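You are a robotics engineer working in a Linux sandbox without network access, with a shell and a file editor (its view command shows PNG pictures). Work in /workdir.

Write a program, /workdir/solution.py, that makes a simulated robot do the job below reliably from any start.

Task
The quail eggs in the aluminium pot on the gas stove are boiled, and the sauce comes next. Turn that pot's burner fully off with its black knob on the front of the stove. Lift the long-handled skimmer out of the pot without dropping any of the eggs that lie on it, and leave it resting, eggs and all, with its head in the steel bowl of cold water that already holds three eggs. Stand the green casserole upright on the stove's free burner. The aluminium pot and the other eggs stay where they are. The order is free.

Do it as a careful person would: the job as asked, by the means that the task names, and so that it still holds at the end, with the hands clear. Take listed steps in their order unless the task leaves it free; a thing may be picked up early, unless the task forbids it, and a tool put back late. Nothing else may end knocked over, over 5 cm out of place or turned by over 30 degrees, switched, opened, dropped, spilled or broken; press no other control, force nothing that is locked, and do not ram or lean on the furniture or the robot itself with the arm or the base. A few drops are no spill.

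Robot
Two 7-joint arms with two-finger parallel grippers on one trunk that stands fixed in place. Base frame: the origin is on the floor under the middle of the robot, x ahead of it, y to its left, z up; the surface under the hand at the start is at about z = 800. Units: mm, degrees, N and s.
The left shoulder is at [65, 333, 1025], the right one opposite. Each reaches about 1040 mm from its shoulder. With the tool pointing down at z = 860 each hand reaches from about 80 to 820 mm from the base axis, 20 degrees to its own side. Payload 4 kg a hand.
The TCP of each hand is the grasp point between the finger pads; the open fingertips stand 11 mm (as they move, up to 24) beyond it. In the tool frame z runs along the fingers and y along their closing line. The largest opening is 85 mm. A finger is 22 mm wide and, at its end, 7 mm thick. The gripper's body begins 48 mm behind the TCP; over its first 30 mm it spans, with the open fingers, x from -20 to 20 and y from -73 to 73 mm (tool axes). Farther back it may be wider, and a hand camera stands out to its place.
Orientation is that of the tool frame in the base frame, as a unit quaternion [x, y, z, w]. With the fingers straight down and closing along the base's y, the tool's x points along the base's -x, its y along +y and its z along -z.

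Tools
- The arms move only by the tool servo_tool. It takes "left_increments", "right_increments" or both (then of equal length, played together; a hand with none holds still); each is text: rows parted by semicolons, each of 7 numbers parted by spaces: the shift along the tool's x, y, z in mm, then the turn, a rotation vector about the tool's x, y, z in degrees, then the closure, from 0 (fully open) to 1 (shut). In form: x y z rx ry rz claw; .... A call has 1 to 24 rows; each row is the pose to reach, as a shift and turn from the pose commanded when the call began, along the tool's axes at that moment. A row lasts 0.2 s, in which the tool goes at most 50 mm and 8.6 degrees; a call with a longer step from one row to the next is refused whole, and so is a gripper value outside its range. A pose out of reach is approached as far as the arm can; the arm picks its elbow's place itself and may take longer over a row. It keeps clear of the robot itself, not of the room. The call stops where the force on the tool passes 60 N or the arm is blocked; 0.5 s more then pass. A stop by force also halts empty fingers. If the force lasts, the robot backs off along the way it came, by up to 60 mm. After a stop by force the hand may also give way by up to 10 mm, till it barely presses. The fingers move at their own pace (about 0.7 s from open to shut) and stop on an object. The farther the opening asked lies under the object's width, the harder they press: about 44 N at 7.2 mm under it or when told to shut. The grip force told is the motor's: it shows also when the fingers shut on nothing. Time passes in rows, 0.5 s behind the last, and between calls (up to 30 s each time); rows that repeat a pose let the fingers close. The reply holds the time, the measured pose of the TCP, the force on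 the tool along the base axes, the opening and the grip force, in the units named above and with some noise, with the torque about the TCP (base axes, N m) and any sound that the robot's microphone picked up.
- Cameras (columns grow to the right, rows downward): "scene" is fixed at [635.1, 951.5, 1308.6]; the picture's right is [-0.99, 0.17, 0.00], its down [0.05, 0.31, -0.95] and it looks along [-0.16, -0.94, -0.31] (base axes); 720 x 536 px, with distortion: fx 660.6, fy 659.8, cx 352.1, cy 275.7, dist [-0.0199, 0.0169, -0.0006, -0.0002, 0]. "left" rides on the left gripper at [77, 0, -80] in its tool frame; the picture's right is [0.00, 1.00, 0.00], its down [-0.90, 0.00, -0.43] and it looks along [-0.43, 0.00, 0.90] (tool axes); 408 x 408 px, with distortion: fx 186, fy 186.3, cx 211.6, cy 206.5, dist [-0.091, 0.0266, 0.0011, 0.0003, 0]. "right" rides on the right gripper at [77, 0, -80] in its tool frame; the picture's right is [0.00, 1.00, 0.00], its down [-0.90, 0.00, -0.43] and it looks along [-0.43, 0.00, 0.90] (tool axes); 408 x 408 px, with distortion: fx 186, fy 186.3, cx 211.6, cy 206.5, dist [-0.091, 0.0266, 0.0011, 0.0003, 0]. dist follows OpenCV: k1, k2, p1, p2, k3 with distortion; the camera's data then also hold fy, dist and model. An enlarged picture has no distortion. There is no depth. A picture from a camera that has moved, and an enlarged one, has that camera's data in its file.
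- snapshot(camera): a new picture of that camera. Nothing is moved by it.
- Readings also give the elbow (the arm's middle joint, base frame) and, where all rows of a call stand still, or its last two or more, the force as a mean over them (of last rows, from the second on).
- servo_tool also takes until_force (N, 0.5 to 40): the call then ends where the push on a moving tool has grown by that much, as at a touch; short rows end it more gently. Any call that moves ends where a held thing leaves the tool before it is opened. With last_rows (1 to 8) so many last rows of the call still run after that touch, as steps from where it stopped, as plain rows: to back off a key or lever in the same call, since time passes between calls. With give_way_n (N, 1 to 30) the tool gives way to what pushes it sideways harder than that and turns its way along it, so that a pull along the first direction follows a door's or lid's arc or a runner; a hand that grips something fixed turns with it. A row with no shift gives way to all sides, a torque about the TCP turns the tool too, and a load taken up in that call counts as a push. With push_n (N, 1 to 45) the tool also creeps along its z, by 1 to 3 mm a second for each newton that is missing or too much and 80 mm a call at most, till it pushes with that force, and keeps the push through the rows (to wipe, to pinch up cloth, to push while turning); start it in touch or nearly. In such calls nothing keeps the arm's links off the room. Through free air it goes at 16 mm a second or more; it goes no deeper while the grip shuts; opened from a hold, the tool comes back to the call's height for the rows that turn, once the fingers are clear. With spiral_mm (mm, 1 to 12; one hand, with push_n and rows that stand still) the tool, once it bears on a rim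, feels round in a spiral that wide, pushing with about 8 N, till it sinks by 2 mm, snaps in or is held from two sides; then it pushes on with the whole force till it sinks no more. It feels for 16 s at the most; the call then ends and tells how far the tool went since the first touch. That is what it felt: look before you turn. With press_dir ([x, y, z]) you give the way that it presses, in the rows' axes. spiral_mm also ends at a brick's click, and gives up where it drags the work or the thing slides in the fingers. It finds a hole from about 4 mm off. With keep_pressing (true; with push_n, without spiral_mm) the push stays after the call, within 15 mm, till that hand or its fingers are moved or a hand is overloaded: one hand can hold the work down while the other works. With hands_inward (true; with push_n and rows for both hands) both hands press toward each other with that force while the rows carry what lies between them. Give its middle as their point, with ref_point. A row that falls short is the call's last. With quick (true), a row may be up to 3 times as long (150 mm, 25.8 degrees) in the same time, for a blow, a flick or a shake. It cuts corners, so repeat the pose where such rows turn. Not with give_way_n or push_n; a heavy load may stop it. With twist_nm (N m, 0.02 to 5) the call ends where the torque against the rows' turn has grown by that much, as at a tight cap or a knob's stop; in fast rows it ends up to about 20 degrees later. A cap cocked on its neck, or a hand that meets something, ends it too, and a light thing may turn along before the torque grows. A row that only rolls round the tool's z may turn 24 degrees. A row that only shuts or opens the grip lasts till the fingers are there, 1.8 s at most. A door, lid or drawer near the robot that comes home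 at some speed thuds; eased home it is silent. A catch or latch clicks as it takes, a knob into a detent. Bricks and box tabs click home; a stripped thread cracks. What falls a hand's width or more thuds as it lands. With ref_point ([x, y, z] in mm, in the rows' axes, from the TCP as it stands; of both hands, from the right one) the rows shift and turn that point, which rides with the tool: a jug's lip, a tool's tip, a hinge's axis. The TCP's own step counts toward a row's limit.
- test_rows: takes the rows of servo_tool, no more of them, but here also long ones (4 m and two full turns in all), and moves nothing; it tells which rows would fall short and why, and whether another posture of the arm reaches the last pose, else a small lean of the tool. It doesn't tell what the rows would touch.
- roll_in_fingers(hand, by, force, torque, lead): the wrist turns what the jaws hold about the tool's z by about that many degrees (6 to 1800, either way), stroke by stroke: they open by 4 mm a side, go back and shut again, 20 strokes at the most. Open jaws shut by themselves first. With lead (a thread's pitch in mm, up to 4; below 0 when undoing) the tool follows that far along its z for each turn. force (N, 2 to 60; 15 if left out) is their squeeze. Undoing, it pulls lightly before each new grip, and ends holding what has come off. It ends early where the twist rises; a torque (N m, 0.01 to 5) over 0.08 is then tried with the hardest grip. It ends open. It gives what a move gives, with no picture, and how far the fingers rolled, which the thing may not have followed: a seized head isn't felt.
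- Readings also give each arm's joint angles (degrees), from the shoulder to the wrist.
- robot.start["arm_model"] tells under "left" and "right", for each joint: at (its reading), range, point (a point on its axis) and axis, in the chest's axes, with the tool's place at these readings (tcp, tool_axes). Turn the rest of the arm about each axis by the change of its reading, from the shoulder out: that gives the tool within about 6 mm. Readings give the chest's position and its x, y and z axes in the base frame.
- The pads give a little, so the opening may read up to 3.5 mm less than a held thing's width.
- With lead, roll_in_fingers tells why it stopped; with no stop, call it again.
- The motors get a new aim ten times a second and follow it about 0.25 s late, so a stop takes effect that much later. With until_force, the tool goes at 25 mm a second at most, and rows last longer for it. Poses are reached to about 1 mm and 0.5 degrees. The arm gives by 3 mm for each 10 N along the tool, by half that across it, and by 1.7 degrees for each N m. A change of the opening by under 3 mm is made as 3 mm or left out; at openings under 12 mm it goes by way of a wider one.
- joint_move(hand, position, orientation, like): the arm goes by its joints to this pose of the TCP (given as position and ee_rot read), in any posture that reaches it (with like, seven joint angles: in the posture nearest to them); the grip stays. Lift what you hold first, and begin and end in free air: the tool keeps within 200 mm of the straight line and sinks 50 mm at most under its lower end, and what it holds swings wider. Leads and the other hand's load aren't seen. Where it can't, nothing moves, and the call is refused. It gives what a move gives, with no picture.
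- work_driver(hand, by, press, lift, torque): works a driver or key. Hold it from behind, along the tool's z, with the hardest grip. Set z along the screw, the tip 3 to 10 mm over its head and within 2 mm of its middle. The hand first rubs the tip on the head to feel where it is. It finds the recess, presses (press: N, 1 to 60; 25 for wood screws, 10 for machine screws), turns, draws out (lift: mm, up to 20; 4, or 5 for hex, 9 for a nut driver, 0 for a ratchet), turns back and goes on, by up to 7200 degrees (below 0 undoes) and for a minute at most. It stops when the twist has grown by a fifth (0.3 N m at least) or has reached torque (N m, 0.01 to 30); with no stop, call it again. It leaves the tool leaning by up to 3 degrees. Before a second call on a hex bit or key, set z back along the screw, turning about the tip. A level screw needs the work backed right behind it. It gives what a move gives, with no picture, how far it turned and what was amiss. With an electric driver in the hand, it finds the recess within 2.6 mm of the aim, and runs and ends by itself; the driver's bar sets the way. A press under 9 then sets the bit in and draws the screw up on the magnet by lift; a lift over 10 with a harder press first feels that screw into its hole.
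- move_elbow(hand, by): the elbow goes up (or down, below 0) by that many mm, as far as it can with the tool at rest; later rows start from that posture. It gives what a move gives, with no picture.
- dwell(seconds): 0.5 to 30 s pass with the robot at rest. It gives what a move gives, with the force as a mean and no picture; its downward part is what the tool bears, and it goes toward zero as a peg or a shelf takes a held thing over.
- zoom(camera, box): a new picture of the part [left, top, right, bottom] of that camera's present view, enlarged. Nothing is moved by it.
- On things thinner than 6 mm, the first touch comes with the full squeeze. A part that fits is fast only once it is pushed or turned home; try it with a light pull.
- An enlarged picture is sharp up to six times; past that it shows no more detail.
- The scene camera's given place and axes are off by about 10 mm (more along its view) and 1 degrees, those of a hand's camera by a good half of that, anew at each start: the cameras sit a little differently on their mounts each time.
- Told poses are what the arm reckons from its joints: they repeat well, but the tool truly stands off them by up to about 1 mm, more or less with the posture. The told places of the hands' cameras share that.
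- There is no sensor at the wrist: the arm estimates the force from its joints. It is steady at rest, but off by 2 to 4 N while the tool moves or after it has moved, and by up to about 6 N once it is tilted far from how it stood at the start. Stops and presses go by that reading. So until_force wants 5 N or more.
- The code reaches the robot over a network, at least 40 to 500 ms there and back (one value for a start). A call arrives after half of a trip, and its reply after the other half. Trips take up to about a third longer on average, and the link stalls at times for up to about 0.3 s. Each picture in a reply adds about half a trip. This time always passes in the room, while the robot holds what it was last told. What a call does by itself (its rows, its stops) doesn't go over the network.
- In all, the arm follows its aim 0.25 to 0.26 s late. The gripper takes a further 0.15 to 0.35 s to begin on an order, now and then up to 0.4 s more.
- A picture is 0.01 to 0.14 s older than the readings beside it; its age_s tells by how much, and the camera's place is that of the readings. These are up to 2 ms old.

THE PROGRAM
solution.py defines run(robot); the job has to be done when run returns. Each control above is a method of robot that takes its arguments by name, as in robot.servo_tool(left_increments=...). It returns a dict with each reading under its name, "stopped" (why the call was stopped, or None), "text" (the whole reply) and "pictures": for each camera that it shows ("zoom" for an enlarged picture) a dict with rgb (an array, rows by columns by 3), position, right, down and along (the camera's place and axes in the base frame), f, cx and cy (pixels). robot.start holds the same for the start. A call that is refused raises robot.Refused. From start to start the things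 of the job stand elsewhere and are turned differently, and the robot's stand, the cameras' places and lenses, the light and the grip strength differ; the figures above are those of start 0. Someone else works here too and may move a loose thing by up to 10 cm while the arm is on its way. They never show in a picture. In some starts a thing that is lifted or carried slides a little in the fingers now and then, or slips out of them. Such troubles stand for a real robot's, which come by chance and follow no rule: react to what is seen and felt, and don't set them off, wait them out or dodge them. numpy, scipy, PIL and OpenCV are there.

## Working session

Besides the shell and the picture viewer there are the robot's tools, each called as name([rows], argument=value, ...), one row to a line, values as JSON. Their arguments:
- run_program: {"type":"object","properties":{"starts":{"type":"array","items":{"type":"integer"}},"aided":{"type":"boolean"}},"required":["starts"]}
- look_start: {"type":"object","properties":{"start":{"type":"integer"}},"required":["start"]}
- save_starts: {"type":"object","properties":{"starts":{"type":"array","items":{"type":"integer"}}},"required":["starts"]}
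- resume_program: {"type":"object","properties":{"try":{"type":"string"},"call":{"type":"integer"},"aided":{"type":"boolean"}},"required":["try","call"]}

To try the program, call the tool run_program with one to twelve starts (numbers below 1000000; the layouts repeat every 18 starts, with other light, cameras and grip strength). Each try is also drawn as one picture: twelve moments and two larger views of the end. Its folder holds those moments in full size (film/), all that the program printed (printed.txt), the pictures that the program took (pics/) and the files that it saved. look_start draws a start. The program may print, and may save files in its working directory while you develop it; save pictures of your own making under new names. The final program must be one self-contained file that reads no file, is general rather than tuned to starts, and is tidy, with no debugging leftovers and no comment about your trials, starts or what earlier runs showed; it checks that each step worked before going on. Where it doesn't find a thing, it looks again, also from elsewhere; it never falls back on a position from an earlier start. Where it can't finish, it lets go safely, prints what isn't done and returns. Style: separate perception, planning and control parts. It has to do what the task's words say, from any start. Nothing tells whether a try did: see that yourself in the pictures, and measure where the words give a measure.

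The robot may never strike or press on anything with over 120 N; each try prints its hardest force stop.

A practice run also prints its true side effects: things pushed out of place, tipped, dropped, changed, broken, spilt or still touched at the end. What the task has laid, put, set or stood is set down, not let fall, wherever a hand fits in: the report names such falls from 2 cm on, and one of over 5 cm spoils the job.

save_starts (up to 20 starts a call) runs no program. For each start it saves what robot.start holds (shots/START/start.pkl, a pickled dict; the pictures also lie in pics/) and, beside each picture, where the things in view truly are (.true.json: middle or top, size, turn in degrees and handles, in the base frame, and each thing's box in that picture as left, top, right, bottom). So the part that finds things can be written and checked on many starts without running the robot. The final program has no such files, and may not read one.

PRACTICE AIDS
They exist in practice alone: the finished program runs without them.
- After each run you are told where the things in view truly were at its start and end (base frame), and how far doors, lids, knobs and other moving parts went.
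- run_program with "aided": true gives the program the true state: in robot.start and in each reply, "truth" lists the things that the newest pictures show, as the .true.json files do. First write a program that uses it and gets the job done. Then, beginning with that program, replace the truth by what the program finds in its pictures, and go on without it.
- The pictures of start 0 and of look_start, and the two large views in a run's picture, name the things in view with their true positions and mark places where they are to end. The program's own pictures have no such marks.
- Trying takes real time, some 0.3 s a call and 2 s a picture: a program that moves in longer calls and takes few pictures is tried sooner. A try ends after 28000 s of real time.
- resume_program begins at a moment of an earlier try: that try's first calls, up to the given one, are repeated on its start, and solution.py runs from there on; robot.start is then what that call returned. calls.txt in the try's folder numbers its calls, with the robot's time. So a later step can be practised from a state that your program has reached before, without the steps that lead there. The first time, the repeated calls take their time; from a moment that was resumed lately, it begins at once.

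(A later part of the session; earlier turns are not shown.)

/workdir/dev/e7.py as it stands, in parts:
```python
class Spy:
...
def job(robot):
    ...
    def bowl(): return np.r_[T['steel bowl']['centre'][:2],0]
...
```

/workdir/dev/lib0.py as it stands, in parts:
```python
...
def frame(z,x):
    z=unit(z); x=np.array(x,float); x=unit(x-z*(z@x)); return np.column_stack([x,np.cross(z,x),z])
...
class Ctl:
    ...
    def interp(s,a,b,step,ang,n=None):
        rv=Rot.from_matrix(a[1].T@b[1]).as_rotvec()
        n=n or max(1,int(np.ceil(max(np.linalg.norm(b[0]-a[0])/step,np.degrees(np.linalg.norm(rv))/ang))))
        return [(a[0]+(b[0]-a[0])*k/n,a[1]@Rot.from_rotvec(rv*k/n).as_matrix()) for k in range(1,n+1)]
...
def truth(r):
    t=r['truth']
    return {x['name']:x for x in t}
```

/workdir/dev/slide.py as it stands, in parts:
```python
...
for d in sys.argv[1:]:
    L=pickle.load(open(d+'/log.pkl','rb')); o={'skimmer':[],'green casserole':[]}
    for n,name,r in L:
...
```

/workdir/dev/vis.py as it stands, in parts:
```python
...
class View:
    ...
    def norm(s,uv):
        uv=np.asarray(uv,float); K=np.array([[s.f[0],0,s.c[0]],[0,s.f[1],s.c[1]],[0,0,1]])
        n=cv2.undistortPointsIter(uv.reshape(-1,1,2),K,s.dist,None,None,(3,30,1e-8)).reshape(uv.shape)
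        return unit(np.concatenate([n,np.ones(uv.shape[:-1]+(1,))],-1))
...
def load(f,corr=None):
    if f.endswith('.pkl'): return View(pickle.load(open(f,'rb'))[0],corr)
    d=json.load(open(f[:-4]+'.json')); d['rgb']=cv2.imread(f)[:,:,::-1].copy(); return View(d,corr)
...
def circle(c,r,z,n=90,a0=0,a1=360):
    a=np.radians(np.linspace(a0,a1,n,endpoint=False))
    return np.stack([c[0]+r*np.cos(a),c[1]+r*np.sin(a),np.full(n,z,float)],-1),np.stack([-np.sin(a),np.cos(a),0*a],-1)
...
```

```bash
mkdir -p /workdir/src && cd /workdir && cat > src/a_head.py <<'E'
"""Turn the burner off, stand the casserole on the free burner, move the skimmer into the bowl.

Parts: geometry helpers, models of the things, perception, planning, control, the job.
Lengths are in mm, angles in degrees, places in the base frame.
"""
from dataclasses import dataclass

import cv2
import numpy as np
from scipy.ndimage import gaussian_filter1d
from scipy.optimize import least_squares
from scipy.spatial.transform import Rotation


class Trouble(Exception):
    """A step cannot go on as planned."""


# ---------------------------------------------------------------------------------------------
# Geometry
# ---------------------------------------------------------------------------------------------

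X, Y, Z = np.eye(3)


def unit(v):
    v = np.asarray(v, float)
    return v / np.maximum(np.linalg.norm(v, axis=-1, keepdims=True), 1e-9)


def turn(axis, angle):
    return Rotation.from_rotvec(unit(axis) * angle, degrees=True).as_matrix()


def heading(angle):
    a = np.radians(angle)
    return np.stack([np.cos(a), np.sin(a), np.zeros_like(a)], -1)


def wrap(angle, period=360):
    return (angle + period / 2) % period - period / 2


def axes(z, x):
    """The frame with that z axis and its x axis as near to x as can be."""
    z = unit(z)
    x = unit(x - z * (z @ x))
    return np.column_stack([x, np.cross(z, x), z])


class Pose:
    """A place p and an orientation R."""

    def __init__(self, p, R=np.eye(3)):
        self.p, self.R = np.array(p, float), np.array(R, float)

    def __matmul__(self, other):
        return Pose(self.at(other.p), self.R @ other.R)

    def at(self, points):
        return np.asarray(points, float) @ self.R.T + self.p

    def inverse(self):
        return Pose(-self.R.T @ self.p, self.R.T)

    def shifted(self, by):
        return Pose(self.p + by, self.R)

    def nudged(self, by):
        """Shifted by by[:3] and turned by the rotation vector by[3:], both in its own axes."""
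        return self @ Pose(by[:3], Rotation.from_rotvec(by[3:], degrees=True).as_matrix())

    def offset(self, other):
        """The nudge that leads to the other pose."""
        step = self.inverse() @ other
        return np.r_[step.p, Rotation.from_matrix(step.R).as_rotvec(degrees=True)]

    def gap(self, other):
        """Distance and angle to the other pose."""
        return np.linalg.norm(self.offset(other).reshape(2, 3), axis=1)

    @property
    def yaw(self):
        return np.degrees(np.arctan2(self.R[1, 0], self.R[0, 0]))

    @property
    def tilt(self):
        return np.degrees(np.arccos(np.clip(self.R[2, 2], -1, 1)))


def upright(p, yaw=0.0):
    return Pose(p, turn(Z, yaw))


E
cat > src/c_see.py <<'E'
# ---------------------------------------------------------------------------------------------
# Perception: pictures, outline search and outline fitting
# ---------------------------------------------------------------------------------------------

class View:
    """A hand camera's picture. mount is the error of the camera's told pose, in its own axes."""

    def __init__(self, picture, mount):
        self.rgb = np.asarray(picture["rgb"], np.float32)
        self.told = Pose(picture["position"], Rotation.from_matrix(np.column_stack(
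            [picture["right"], picture["down"], picture["along"]])).as_matrix())
        self.focal = np.array([picture["f"], picture.get("fy", picture["f"])], float)
        self.middle = np.array([picture["cx"], picture["cy"]], float)
        self.dist = np.array(picture.get("dist", np.zeros(5)), float)
        self.mount = mount
        self.light = np.log(self.rgb.mean(2) + 25)

    @property
    def camera(self):
        return self.told.nudged(self.mount)

    def project(self, points):
        """Pixels of the points, and whether they lie in the picture and clear of the gripper."""
        q = self.camera.inverse().at(points)
        x, y = np.moveaxis(np.clip(q[..., :2] / np.maximum(q[..., 2:], 1), -2, 2), -1, 0)
        k1, k2, p1, p2, k3 = self.dist
        r2 = x * x + y * y
        k = 1 + r2 * (k1 + r2 * (k2 + r2 * k3))
        pixels = np.stack([x * k + 2 * p1 * x * y + p2 * (r2 + 2 * x * x),
                           y * k + p1 * (r2 + 2 * y * y) + 2 * p2 * x * y], -1)
        pixels = pixels * self.focal + self.middle
        inside = np.all((pixels > 3) & (pixels < np.array(self.light.shape[::-1]) - 4), -1)
        clear = (y < 0.14) | ((np.abs(x) < 0.1) & (y < 0.6))
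        return pixels, inside & clear & (q[..., 2] > 1)

    def rays(self, pixels):
        matrix = np.array([[self.focal[0], 0, self.middle[0]],
                           [0, self.focal[1], self.middle[1]], [0, 0, 1]])
        flat = cv2.undistortPoints(np.reshape(pixels, (-1, 1, 2)).astype(float), matrix, self.dist)
        return unit(np.c_[flat[:, 0], np.ones(len(flat))]) @ self.camera.R.T

    def at_height(self, pixels, z):
        eye, rays = self.camera.p, self.rays(pixels)
        return eye + rays * (z - eye[2]) / np.minimum(rays[:, 2:], -1e-3)

    def scale(self, point):
        """Pixels to the mm at that point."""
        return self.focal[0] / np.linalg.norm(point - self.camera.p)


def sample(image, pixels):
    grid = pixels.reshape(-1, pixels.shape[-2], 2).astype(np.float32)
    parts = [cv2.remap(image, grid[i:i + 30000], None, cv2.INTER_LINEAR, None, cv2.BORDER_REPLICATE)
             for i in range(0, len(grid), 30000)]
    return np.concatenate(parts).reshape(pixels.shape[:-1] + image.shape[2:])


def silhouette(outline, pose, eye, shifts=0.0):
    """The outline's points as seen from the eye, with the direction across the edge at each."""
    points = pose.at(outline.points) + shifts
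    across = unit(np.cross(points - eye, outline.tangents @ pose.R.T))
    return points + across * outline.radii[:, None], across


def agreement(view, outline, pose, shifts, step):
    """For each shift of the pose, how well the picture's edges run along the outline (0 to 1)."""
    blur = max(0.8, 0.45 * step * view.scale(pose.p + shifts.mean(0)))
    light = cv2.GaussianBlur(view.light, (0, 0), blur)
    slope = np.dstack(np.gradient(light)[::-1]) * blur
    slope /= np.sqrt((slope ** 2).sum(2, keepdims=True) + 0.04 ** 2)
    points, across = silhouette(outline, pose, view.camera.p, shifts[:, None])
    pixels, visible = view.project(points)
    along = unit(view.project(points + outline.tangents @ pose.R.T)[0] - pixels)
    normal = np.stack([-along[..., 1], along[..., 0]], -1)
    normal *= np.sign(((view.project(points + across)[0] - pixels) * normal).sum(-1, keepdims=True))
    rise = (sample(slope, pixels) * normal).sum(-1)
    match = np.where(outline.signs == 0, rise ** 4, outline.signs * rise ** 3)
    return (match * visible).sum(1) / np.maximum(visible.sum(1), 0.7 * len(outline.points))


def search(views, outline, poses, reach, step, count=1):
    """The best distinct poses among those given, each shifted over a level grid."""
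    gx, gy = (np.arange(-r, r + 1e-6, step) for r in np.broadcast_to(reach, 2))
    shifts = np.stack(np.meshgrid(gx, gy, [0.0]), -1).reshape(-1, 3)
    scores = np.array([np.mean([agreement(v, outline, pose, shifts, step) for v in views], 0)
                       for pose in poses])
    best, found = scores.max(0), []
    while len(found) < count and best.max() > 0:
        i = best.argmax()
        found.append(poses[scores[:, i].argmax()].shifted(shifts[i]))
        best[np.linalg.norm(shifts - shifts[i], axis=1) < 4 * step] = 0
    return found


@dataclass
class Edges:
    """Edges found in one view: for outline points, the plane through the camera that holds each."""
    view: View
    chosen: np.ndarray
    planes: np.ndarray
    noise: float
    looked_for: int


def find_edges(view, outline, pose, reach):
    """Looks across the outline, up to reach mm to either side, for the nearest strong edge."""
    camera, scale = view.camera, view.scale(pose.at(outline.points.mean(0)))
    points, across = silhouette(outline, pose, camera.p)
    tangents = outline.tangents @ pose.R.T
    reach = max(reach, 2 / scale)
    step = 0.5 / scale
    offsets = np.arange(-reach - 8 * step, reach + 8 * step, step)
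    strip = points[:, None] + offsets[:, None] * across[:, None]
    profile = np.mean([sample(view.light, view.project(strip + side / scale * tangents[:, None])[0])
                       for side in (-2, -1, 0, 1, 2)], 0)
    rise = gaussian_filter1d(profile, 2, axis=1, order=1)
    rise = np.where(outline.signs[:, None] == 0, np.abs(rise), rise * outline.signs[:, None])
    peak = (rise > np.roll(rise, 1, 1)) & (rise >= np.roll(rise, -1, 1)) & (rise > 0.008)
    merit = peak * np.sqrt(np.abs(rise)) * np.maximum(1 - 0.5 * (offsets / reach) ** 2, 0)
    merit[:, np.abs(offsets) > reach] = 0
    visible = view.project(points)[1]
    chosen = np.flatnonzero(visible & (merit.max(1) > 0))
    i = merit[chosen].argmax(1)
    low, top, high = (rise[chosen, i + k] for k in (-1, 0, 1))
    found = offsets[i] + 0.5 * step * (low - high) / (low - 2 * top + high)
    rays = points[chosen] + found[:, None] * across[chosen] - camera.p
    planes = unit(np.cross(rays, tangents[chosen])) @ camera.R
    return Edges(view, chosen, planes, np.hypot(0.6, 0.5 / scale), int(visible.sum()))


def misfit(edges, outline, pose, mount):
    camera = edges.view.told.nudged(mount)
    points = camera.inverse().at(pose.at(outline.points[edges.chosen]))
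    return ((points * edges.planes).sum(1) + outline.radii[edges.chosen]) / edges.noise


@dataclass
class Fit:
    pose: Pose
    support: float  # the share of the outline's visible points that lie on an edge
    mount: np.ndarray


def fit(views, outline, pose, freedom, reaches=(7, 4, 2.5, 2), calibrate=False):
    """Moves the pose, within its freedom (a spread for each of 6 axes), onto the pictures' edges.

    With calibrate, the camera's mounting error is found along with the pose.
    """
    shared = views[0].mount
    before = shared.copy()
    spread = np.r_[freedom, MOUNT_SPREAD * calibrate]
    free = spread > 0
    state = np.r_[np.zeros(6), shared]

    def residuals(values, found, slack):
        state[free] = values
        moved = pose.nudged(state[:6])
        errors = np.concatenate([misfit(e, outline, moved, state[6:]) for e in found]) / slack
        robust = np.sign(errors) * np.sqrt(np.log1p(errors ** 2)) * slack
        return np.r_[robust * 0.4, values / spread[free]]

    for reach in reaches:
        edges = [find_edges(view, outline, pose.nudged(state[:6]), reach) for view in views]
        state[free] = least_squares(residuals, state[free], args=(edges, max(1, reach / 3)),
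                                    max_nfev=15).x
        shared[:] = state[6:]
    shared[:] = before
    result = pose.nudged(state[:6])
    hits = sum((np.abs(misfit(e, outline, result, state[6:])) < 1.6).sum() for e in edges)
    looked_for = max(sum(e.looked_for for e in edges), 0.4 * len(outline.points) * len(views))
    return Fit(result, hits / looked_for, state[6:].copy())


E
cat > src/b0_outline.py <<'E'
# ---------------------------------------------------------------------------------------------
# Models of the things: their sizes and the edges that a camera sees on them
# ---------------------------------------------------------------------------------------------

BRIGHT_INSIDE, DARK_INSIDE, EITHER = -1, 1, 0


@dataclass
class Outline:
    """Points on edges in a thing's own frame; seen from above, the inside is left of a tangent.

    A point with a radius is the core of a rounded edge, which shows that much farther out.
    """
    points: np.ndarray
    tangents: np.ndarray
    radii: np.ndarray
    signs: np.ndarray

    def __add__(self, other):
        return Outline(*map(np.concatenate, zip(vars(self).values(), vars(other).values())))

    def part(self, which):
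        return Outline(*(values[which] for values in vars(self).values()))


def curve(points, sign, radius=0.0):
    points = np.asarray(points, float)
    same = np.ones(len(points))
    return Outline(points, unit(np.gradient(points, axis=0, edge_order=2)), radius * same, sign * same)


def ring(r, z, sign, count=72, radius=0.0, middle=(0, 0, 0)):
    around = heading(np.arange(count) * 360 / count)
    return curve(around * np.reshape(r, (-1, 1)) + Z * np.reshape(z, (-1, 1)) + middle, sign, radius)


def line(start, end, sign, count, radius=0.0):
    return curve(np.linspace(start, end, count), sign, radius)


MOUNT_SPREAD = np.array([5, 5, 8, 0.6, 0.6, 0.6])
E
cat > dev/pv.py <<'E'
import sys,glob,pickle,os,time
for f in sorted(glob.glob('/workdir/src/[abc]*.py')): exec(compile(open(f).read(),f,'exec'))
np.set_printoptions(precision=1,suppress=True,linewidth=170)
RUNS=sorted(glob.glob('/workdir/runs/009*')+glob.glob('/workdir/runs/01[01]_*'))
def ld(d,n,mount):
    pic,t=pickle.load(open(f'{d}/{n}.pkl','rb')); v=View(pic,mount); v.truth={x['name']:x for x in t or []}; v.name=d.split('/')[-1]+'/'+n; return v
def T0(d): return {x['name']:x for x in pickle.load(open(d+'/log.pkl','rb'))[0][2]['truth']}
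def show(v,items=(),s=2,box=None,gamma=0.75):
    l,t,r,b=box or (0,0,*v.light.shape[::-1])
    im=(255*(v.rgb[:,:,::-1]/255)**gamma).astype(np.uint8)
    im=cv2.warpAffine(im,np.array([[s,0,-l*s],[0,s,-t*s]],float),(int((r-l)*s),int((b-t)*s)),flags=cv2.INTER_CUBIC)
    for k,(o,p) in enumerate(items):
        uv,ok=v.project(silhouette(o,p,v.camera.p)[0])
        for q,g in zip((uv-[l,t])*s,ok):
            if np.abs(q).max()<5000: cv2.circle(im,(int(q[0]*16),int(q[1]*16)),20,[(0,0,255),(0,255,0),(255,0,255),(255,255,0)][k%4] if g else (255,0,0),-1,cv2.LINE_AA,4)
    cv2.putText(im,v.name,(3,14),0,0.5,(0,255,255),1)
    return im
def sheet(ims,cols,out='/workdir/dev/m.jpg'):
    ims=list(ims)
    while len(ims)%cols: ims.append(ims[0]*0)
    cv2.imwrite(out,np.vstack([np.hstack(ims[i:i+cols]) for i in range(0,len(ims),cols)]))
E
cat > dev/t1.py <<'E'
exec(open('/workdir/dev/pv.py').read())
d='/workdir/runs/009_start0'; m=np.load('/workdir/dev/corr0_right.npy')
B=upright([765,-168,800])
o=ring(35.5,112,1,36)+ring(112.7,96,1,radius=3.5)+ring(112.7,96,-1,radius=-3.5)+ring(132.4,94,-1)+line([-215,500,90],[-215,-150,90],0,60)+line([-215,-150,90],[150,-150,90],0,30)
p=ring(125,240,0,middle=(0,368,0))+ring(132.4,94,-1,middle=(0,368,0))
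sheet([show(ld(d,n,m),[(o,B),(p,B)]) for n in('v2','v3','v4z','v6z')],2)
E
python3 dev/t1.py
```

```text
(no output)
```

View /workdir/dev/m.jpg

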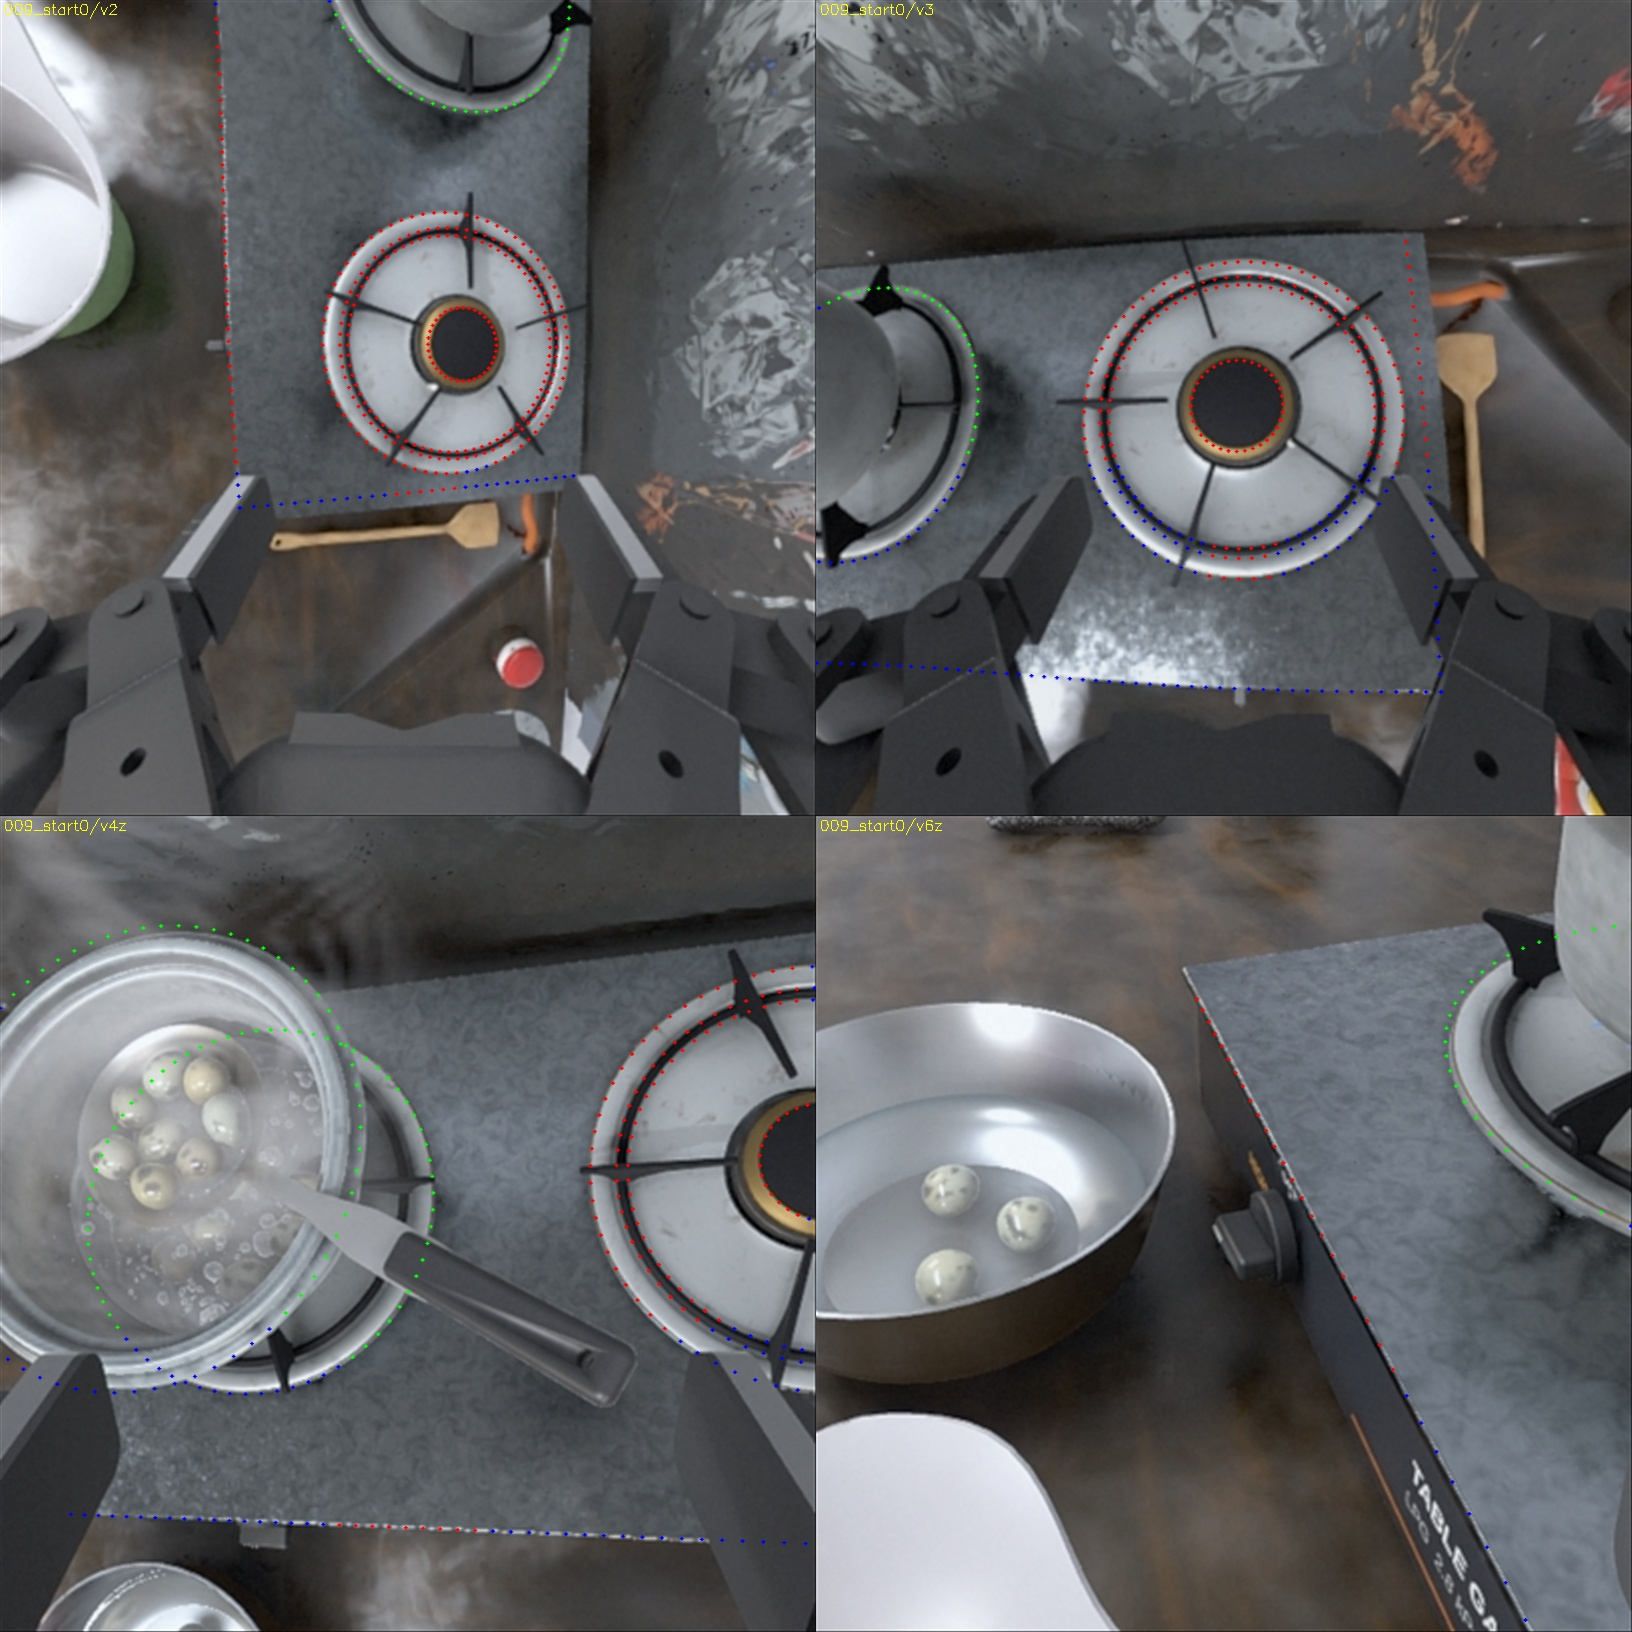

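```bash
cd /workdir && python3 - <<'E'
s=open('src/c_see.py').read()
s=s.replace("def __init__(self, picture, mount):","def __init__(self, picture, mount, opening):").replace("        self.mount = mount\n","        self.mount, self.opening = mount, opening\n")
s=s.replace("        clear = (y < 0.14) | ((np.abs(x) < 0.1) & (y < 0.6))\n","""        aside = np.abs(x) - self.opening / 250
        clear = (y < 0.12) | ((aside < -0.06) & (y < 0.62)) | ((aside > 1.5 * y) & (y < 0.45))
""")
open('src/c_see.py','w').write(s)
s=open('dev/pv.py').read()
s=s.replace("v=View(pic,mount);","v=View(pic,mount,{'c1':50,'c2':50,'c3':8,'c4':8,'c5':50,'s2':45,'s3':45,'s4':11,'s5':11,'s6':50,'l1':36}.get(n[:2],85));")
open('dev/pv.py','w').write(s)
E
cat > dev/ba1.py <<'E'
exec(open('/workdir/dev/pv.py').read())
def model(q):
    o=ring(q[0],q[1],1,36)+ring(q[2],q[3],1,radius=q[4])+ring(q[2],q[3],-1,radius=-q[4])+ring(q[5],q[6],-1)
    o=o+line([q[7],520,q[8]],[q[7],-150,q[8]],0,90)+line([-200,q[9],q[8]],[130,q[9],q[8]],-1,30)
    t=ring(q[5],q[6],-1,middle=(0,q[10],0)); o=o+t.part((t.points[:,1]<q[10]-20)|(t.points[:,0]<-100))
    return o+ring(q[11],q[12],-1,radius=3,middle=(0,q[10],0))
q=np.array([35.5,112,112.7,96,3.5,132.4,94,-215,90,-162,368,119,237.])
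names=('v1','v2','v3','v4','v4z','v5z','v6z')
M=[np.zeros(6) for d in RUNS]; V=[[ld(d,n,m) for n in names] for d,m in zip(RUNS,M)]
B=[upright(np.r_[T0(d)['right burner']['top'][:2],800]) for d in RUNS]
o=model(q); rings=o.part(np.arange(252))
for vs,b,m in zip(V,B,M):
    f=fit(vs[:3],rings.part(np.r_[0:36,180:252]),b,np.zeros(6),(14,10,6),True); m[:]=f.mount
    f=fit(vs[:3],rings,b,np.zeros(6),(4,3,2),True); m[:]=f.mount
for reach in (5,3,2):
    o=model(q); E=[[find_edges(v,o,b,reach) for v in vs] for vs,b in zip(V,B)]
    def res(x):
        oo=model(x[:13]); return np.concatenate([np.r_[np.concatenate([misfit(e,oo,b,x[13+6*i:19+6*i]) for e in es]),] for i,(es,b) in enumerate(zip(E,B))])
    from scipy.sparse import lil_matrix
    n=[sum(len(e.chosen) for e in es) for es in E]; S=lil_matrix((sum(n),13+6*len(n)),dtype=int); S[:,:13]=1; k=0
    for i,c in enumerate(n): S[k:k+c,13+6*i:19+6*i]=1; k+=c
    r=least_squares(res,np.r_[q,np.concatenate(M)],jac_sparsity=S,loss='cauchy',max_nfev=25,x_scale='jac'); q=r.x[:13]
    for i,m in enumerate(M): m[:]=r.x[13+6*i:19+6*i]
    print(np.round(q,2).tolist(),np.median(abs(r.fun)),np.mean(abs(r.fun)<1.6))
for d,m in zip(RUNS,M): print(d[-10:],np.round(m,2).tolist())
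pickle.dump(dict(zip(RUNS,M)),open('/workdir/dev/mounts.pkl','wb'))
o=model(q); sheet([show(V[i][j],[(o,B[i])],1.5) for i in (3,12) for j in (0,4,6)],3)
E
time python3 dev/ba1.py
```

```text
[35.17, 112.31, 112.58, 96.12, 3.14, 132.46, 94.03, -216.78, 89.25, -165.63, 367.72, 115.67, 237.23] 0.6382242979113756 0.8431047197640118
[35.18, 112.3, 112.61, 96.21, 3.14, 132.41, 94.3, -217.28, 90.27, -165.36, 367.89, 114.65, 236.72] 0.5847589187719514 0.8841825806256977
[35.18, 112.29, 112.65, 96.19, 3.15, 132.4, 94.45, -217.4, 90.53, -165.3, 367.93, 114.45, 236.54] 0.5667013402390263 0.892621890696905
009_start0 [2.65, 8.77, 6.6, 0.23, -0.29, 0.43]
009_start1 [4.06, 3.93, 4.6, 0.78, 0.16, 0.57]
009_start2 [1.51, -2.77, -9.18, 0.38, 0.46, 0.21]
009_start3 [1.54, -2.49, 7.38, 0.19, -0.09, 0.41]
10_start10 [1.82, 2.91, -11.82, -0.61, -0.01, 0.07]
010_start5 [-1.92, 2.69, 0.69, 0.04, -0.04, -0.25]
010_start6 [1.02, 3.47, -4.67, -0.17, -0.21, 0.45]
010_start7 [0.4, -1.79, -0.39, -0.29, 0.22, -0.3]
010_start8 [0.96, -0.33, 7.06, -0.12, 0.08, -0.22]
010_start9 [-1.03, 7.25, 3.25, 0.54, -0.23, 0.1]
11_start11 [2.57, -0.95, -7.64, -0.25, 0.05, 0.02]
11_start12 [0.18, -2.63, 4.8, 0.24, 0.37, 0.22]
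11_start13 [-2.22, 0.97, 0.71, -0.02, -0.29, 0.65]
11_start14 [3.11, 7.26, -5.36, -0.06, 0.82, 0.57]
11_start15 [6.92, -0.25, -15.36, -0.2, 0.45, 0.46]
11_start16 [0.28, -0.88, -12.95, 0.2, 0.17, 0.27]
11_start17 [5.85, -9.7, 7.43, -0.46, -0.14, 0.13]
11_start18 [0.15, -5.21, -2.91, -0.67, 0.32, -0.23]
11_start21 [3.38, 3.65, 13.56, -0.21, -0.31, 0.54]
11_start22 [0.66, -5.79, -2.98, -0.45, -0.39, 0.65]
real	0m21.726s
user	0m27.968s
sys	0m1.194s
```

```bash
cd /workdir && cat > src/b1_things.py <<'E'
COUNTER_Z = 800

# The stove, from the counter under its free burner; x points to its back.
BURNER_TOP = 128
LIT_BURNER = np.array([0, 368, 0])
STOVE_FRONT, STOVE_TOP = -217.4, 90.5
KNOB_GRIP = np.array([-239, 368, 51])
BURNER = (ring(35.2, 112.3, DARK_INSIDE, 36) + ring(132.4, 94.4, BRIGHT_INSIDE)
          + ring(112.6, 96.2, DARK_INSIDE, radius=3.15) + ring(112.6, 96.2, BRIGHT_INSIDE, radius=-3.15))
POT_RIM = ring(114.5, 236.5, BRIGHT_INSIDE, radius=3, middle=LIT_BURNER)
LIT_TRAY = ring(132.4, 94.4, BRIGHT_INSIDE, middle=LIT_BURNER).part(slice(29, 70))
STOVE = (BURNER + LIT_TRAY
         + line([STOVE_FRONT, 520, STOVE_TOP], [STOVE_FRONT, -150, STOVE_TOP], EITHER, 90)
         + line([-200, -165.3, STOVE_TOP], [130, -165.3, STOVE_TOP], BRIGHT_INSIDE, 30))
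E
cat > dev/t2.py <<'E'
exec(open('/workdir/dev/pv.py').read())
MM=pickle.load(open('/workdir/dev/mounts.pkl','rb'))
for names,sz in ((('v1','v2','v3'),0),(('v1','v2','v3','v6z'),0),(('v1','v2','v3','v6z'),4),(('v1','v2','v3','v4z','v6z'),4)):
  E=[]; t=time.time()
  for d in RUNS:
    m=np.zeros(6); vs=[ld(d,n,m) for n in names]; B=upright(np.r_[T0(d)['right burner']['top'][:2],800])
    c=search(vs[:1],BURNER.part(slice(0,None,3)),[upright([780,-170,800])],(150,250),5,3)
    fs=[fit(vs[:1],BURNER,p,[20,20,8,0,0,0]) for p in c]
    f=fit(vs[:3],BURNER.part(slice(0,108)),upright(np.r_[fs[0].pose.p[:2],800]),[20,20,sz,0,0,0],(18,12,7),True); m[:]=f.mount
    f=fit(vs[:3],STOVE,f.pose,[20,20,sz,0,0,5],(8,4,3),True); m[:]=f.mount
    f=fit(vs,STOVE,upright(np.r_[f.pose.p[:2],800],f.pose.yaw),[20,20,sz,0,0,5],(5,3,2),True); m[:]=f.mount
    E.append(np.r_[f.pose.p-B.p,f.pose.at(KNOB_GRIP)-B.at(KNOB_GRIP),m-MM[d],f.support*10,[x.support*10 for x in (fs+fs)[:2]]])
  E=np.array(E); print(names,sz,(time.time()-t)/20); print(' mean',E.mean(0)); print(' std ',E.std(0)); print(' max ',E.max(0)); print(' min ',E.min(0))
E
python3 dev/t2.py
```

```text
('v1', 'v2', 'v3') 0 0.6971128821372986
 mean [-0.   0.1  0.  -0.1  0.   0.  -0.1  0.3  0.3  0.   0.  -0.   9.1  9.   2.1]
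 std  [1.2 0.7 0.  1.7 0.9 0.  1.  1.9 0.8 0.2 0.1 0.2 0.1 0.1 0.3]
 max  [1.7 1.7 0.  3.3 2.  0.  1.7 4.4 2.6 0.4 0.2 0.3 9.3 9.2 2.7]
 min  [-1.8 -0.9  0.  -3.9 -2.4  0.  -1.8 -2.9 -0.7 -0.3 -0.1 -0.5  8.9  8.6  1.5]
('v1', 'v2', 'v3', 'v6z') 0 0.7774125814437867
 mean [-0.   0.1  0.   0.1  0.2  0.   0.2  0.3  0.3  0.  -0.  -0.   9.1  9.   2.1]
 std  [1.2 0.6 0.  1.1 0.6 0.  0.9 1.9 0.8 0.2 0.1 0.1 0.1 0.1 0.3]
 max  [1.6 1.6 0.  1.8 1.3 0.  1.9 4.5 2.6 0.4 0.2 0.2 9.3 9.2 2.7]
 min  [-1.7 -0.9  0.  -1.7 -0.9  0.  -1.6 -3.  -0.7 -0.3 -0.2 -0.2  8.8  8.6  1.5]
('v1', 'v2', 'v3', 'v6z') 4 0.7643306970596313
 mean [ 0.1  0.1 -0.2  0.2  0.2 -0.2  0.2  0.2  0.5  0.  -0.  -0.   9.1  9.   2.1]
 std  [1.1 0.6 1.4 1.2 0.6 1.4 0.9 1.8 1.3 0.2 0.1 0.1 0.1 0.1 0.3]
 max  [1.7 1.5 2.1 2.4 1.  2.1 2.  3.9 4.1 0.4 0.1 0.2 9.3 9.2 2.7]
 min  [-1.8 -1.  -4.3 -2.8 -0.9 -4.3 -1.6 -3.  -1.8 -0.3 -0.2 -0.3  8.9  8.6  1.5]
('v1', 'v2', 'v3', 'v4z', 'v6z') 4 0.7564088582992554
 mean [ 0.   0.1 -0.1  0.1  0.1 -0.1  0.2  0.1  0.3  0.  -0.  -0.   9.2  9.   2.1]
 std  [1.1 0.6 1.1 1.1 0.5 1.1 0.9 2.1 1.1 0.2 0.1 0.1 0.1 0.1 0.3]
 max  [2.  1.3 1.3 1.8 1.1 1.3 2.4 4.6 3.1 0.5 0.1 0.1 9.3 9.2 2.7]
 min  [-2.3 -1.1 -3.3 -2.  -0.7 -3.3 -1.4 -3.  -1.9 -0.3 -0.2 -0.2  9.   8.6  1.5]
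```

```bash
cd /workdir && cat > dev/ba2.py <<'E'
exec(open('/workdir/dev/pv.py').read())
from scipy.sparse import lil_matrix
MM=pickle.load(open('/workdir/dev/mounts.pkl','rb'))
A=[0,4,8,12,16,20,25,30,40,50,70,90]; AZ=[0,10,20,30,55,90]
def model(q):
    a=np.abs(wrap(np.arange(180)*2.,180))
    return ring(np.interp(a,A,q[:12]),np.interp(a,AZ,q[12:18]),-1,180,2.0)
q=np.r_[np.array([159.1,158.8,156.8,151.7,143.8,136.1,128.3,125.1,122.4,120.8,119.3,119.4])-2,np.array([129,126,120,115,112,111.4])-1]
G=[]
for d in RUNS:
    for names in (('c0','c1','c2'),('c5','s0z','s1z')):
        if not os.path.exists(f'{d}/{names[-1]}.pkl') or (names[0]=='c0' and d.split('t')[-1] in('3','9','16')): continue
        vs=[ld(d,n,MM[d]) for n in names]; t=vs[0].truth['green casserole']
        G.append([vs,upright(np.array(t['centre'])-[0,0,65],t['yaw'])])
P0=[g[1] for g in G]; D=np.zeros((len(G),6)); sp=np.array([1.5,1.5,1.5,.3,.3,.5])
for reach in (5,3,2):
    o=model(q); E=[[find_edges(v,o,p.nudged(dd),reach) for v in vs] for (vs,p),dd in zip(G,D)]
    def res(x):
        oo=model(x[:18]); return np.concatenate([np.r_[np.concatenate([misfit(e,oo,p.nudged(x[18+6*i:24+6*i]),e.view.mount) for e in es]),np.tile(x[18+6*i:24+6*i]/sp,5)] for i,(es,p) in enumerate(zip(E,P0))])
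    n=[sum(len(e.chosen) for e in es)+30 for es in E]; S=lil_matrix((sum(n),18+6*len(n)),dtype=int); S[:,:18]=1; k=0
    for i,c in enumerate(n): S[k:k+c,18+6*i:24+6*i]=1; k+=c
    r=least_squares(res,np.r_[q,D.ravel()],jac_sparsity=S,loss='cauchy',max_nfev=25,x_scale='jac'); q=r.x[:18]; D=r.x[18:].reshape(-1,6)
    print(np.round(q,1).tolist(),np.median(abs(r.fun)),np.mean(abs(r.fun)<1.6))
print(D.mean(0),D.std(0))
o=model(q); bo=ring(103.5,84.5,0,72,1.0)
ims=[show(G[i][0][j],[(o,P0[i].nudged(D[i]))],1.2) for i,j in ((2,0),(2,1),(10,2),(11,0))]
for d,n in ((RUNS[1],'v5z'),(RUNS[5],'v6z'),(RUNS[8],'s5z'),(RUNS[9],'v5'),(RUNS[12],'v6z'),(RUNS[13],'s5'),(RUNS[14],'v6'),(RUNS[16],'v5')):
    v=ld(d,n,MM[d]); t=T0(d)['steel bowl']; ims.append(show(v,[(bo,upright(np.r_[t['centre'][:2],800]))],1.2))
sheet(ims,4)
E
time python3 dev/ba2.py
```

```text
[156.8, 156.5, 154.1, 148.6, 140.7, 132.5, 125.3, 122.1, 119.2, 117.7, 116.2, 116.4, 128.0, 125.8, 118.2, 113.7, 112.1, 111.6] 0.3385560588792799 0.9596505448977753
[156.6, 156.4, 154.0, 148.4, 140.6, 132.3, 125.2, 121.9, 119.1, 117.5, 116.1, 116.2, 128.2, 125.9, 118.2, 113.9, 112.4, 111.8] 0.3313996089712335 0.9710919800634346
[156.6, 156.3, 154.0, 148.4, 140.5, 132.3, 125.2, 121.9, 119.1, 117.5, 116.1, 116.2, 128.3, 126.0, 118.3, 114.1, 112.5, 112.0] 0.32329627756114054 0.9754143143325441
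[ 0.1  0.1  0.8  0.   0.1 -0. ] [0.5 0.8 1.1 0.2 0.2 0.3]
real	0m13.045s
user	0m20.205s
sys	0m0.242s
```

View /workdir/dev/m.jpg

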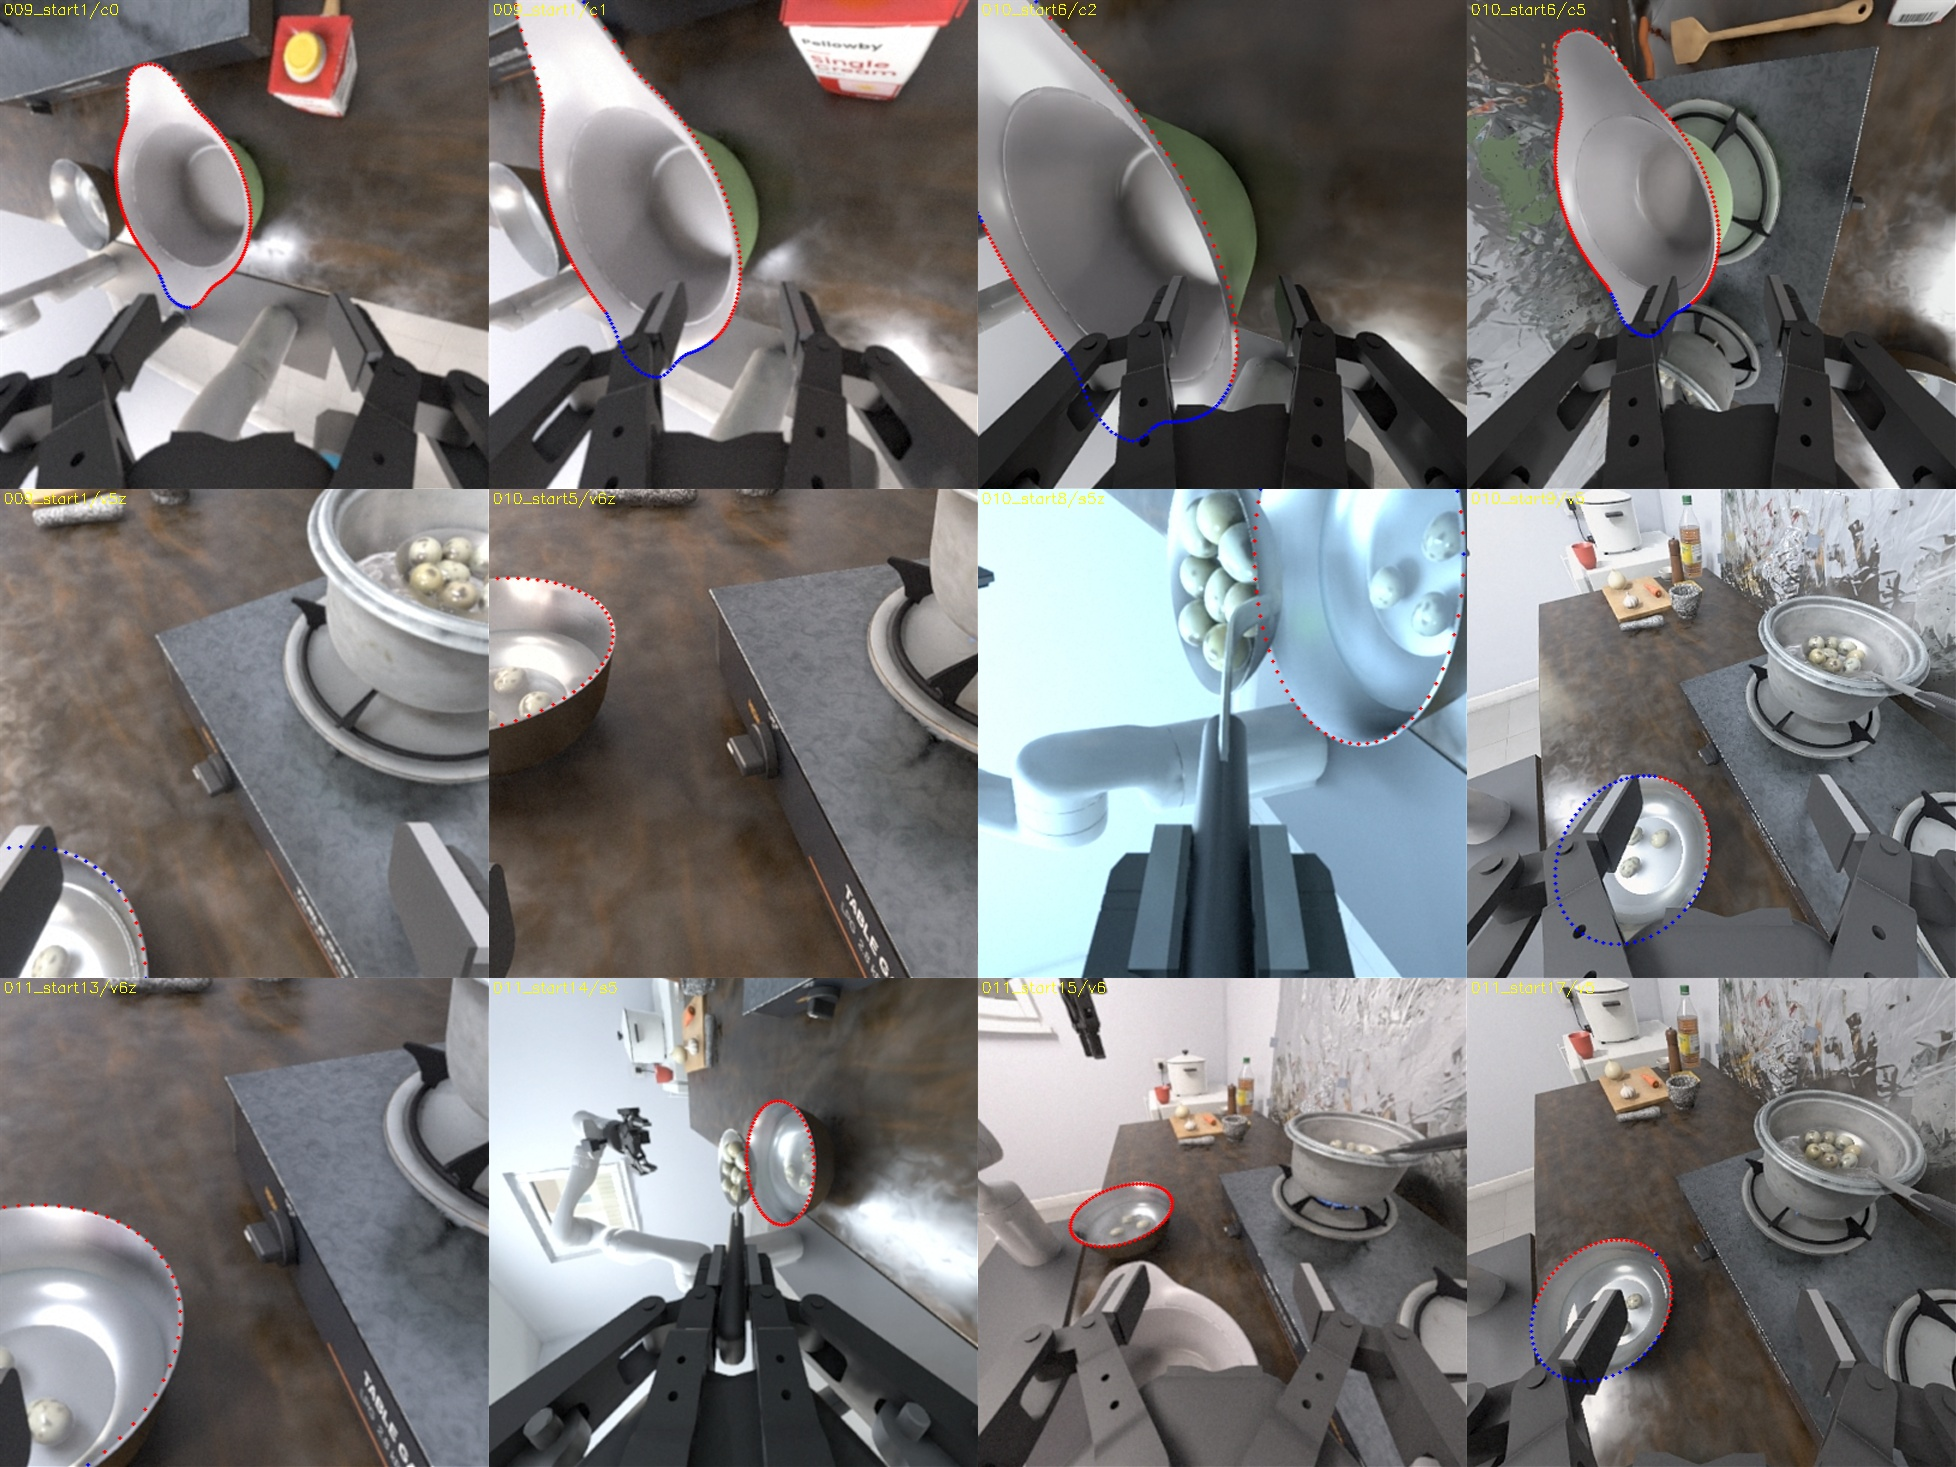

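```bash
cd /workdir && cat > dev/t3.py <<'E'
exec(open('/workdir/dev/pv.py').read())
MM=pickle.load(open('/workdir/dev/mounts.pkl','rb'))
def skpose(d):
    t=T0(d)['skimmer']; u=heading(t['yaw']); 
    return Pose(np.r_[t['centre'][:2],1105]+140*u,turn(Z,t['yaw'])@turn(Y,-24))
g=line([30,5,0],[-72,5,0],0,20,5.5)+line([-72,-5,0],[30,-5,0],0,20,5.5)+line([31,-5,0],[31,5,0],0,4,4)+line([-75,8,3],[-75,-8,3],0,4)
hd=ring(63,0,0)
ims=[]
for i,n,box in ((0,'s0z',(150,100,400,350)),(3-1,'s0z',(150,100,400,350)),(5,'s1z',(100,100,350,350)),(12,'s1z',(100,100,350,350)),(0,'s2z',(70,0,320,250)),(7,'s3',(90,100,340,350)),(9,'s5z',(90,0,340,250)),(14,'v5z',(158,0,408,250))):
    d=RUNS[i]; v=ld(d,n,MM[d]); p=skpose(d); t=T0(d)['skimmer']; h=upright(np.r_[t['centre'][:2],982]-115*heading(t['yaw']))
    ims.append(show(v,[(g,p),(hd,h)],1.95,box))
sheet(ims,4)
E
python3 dev/t3.py
```

```text
(no output)
```

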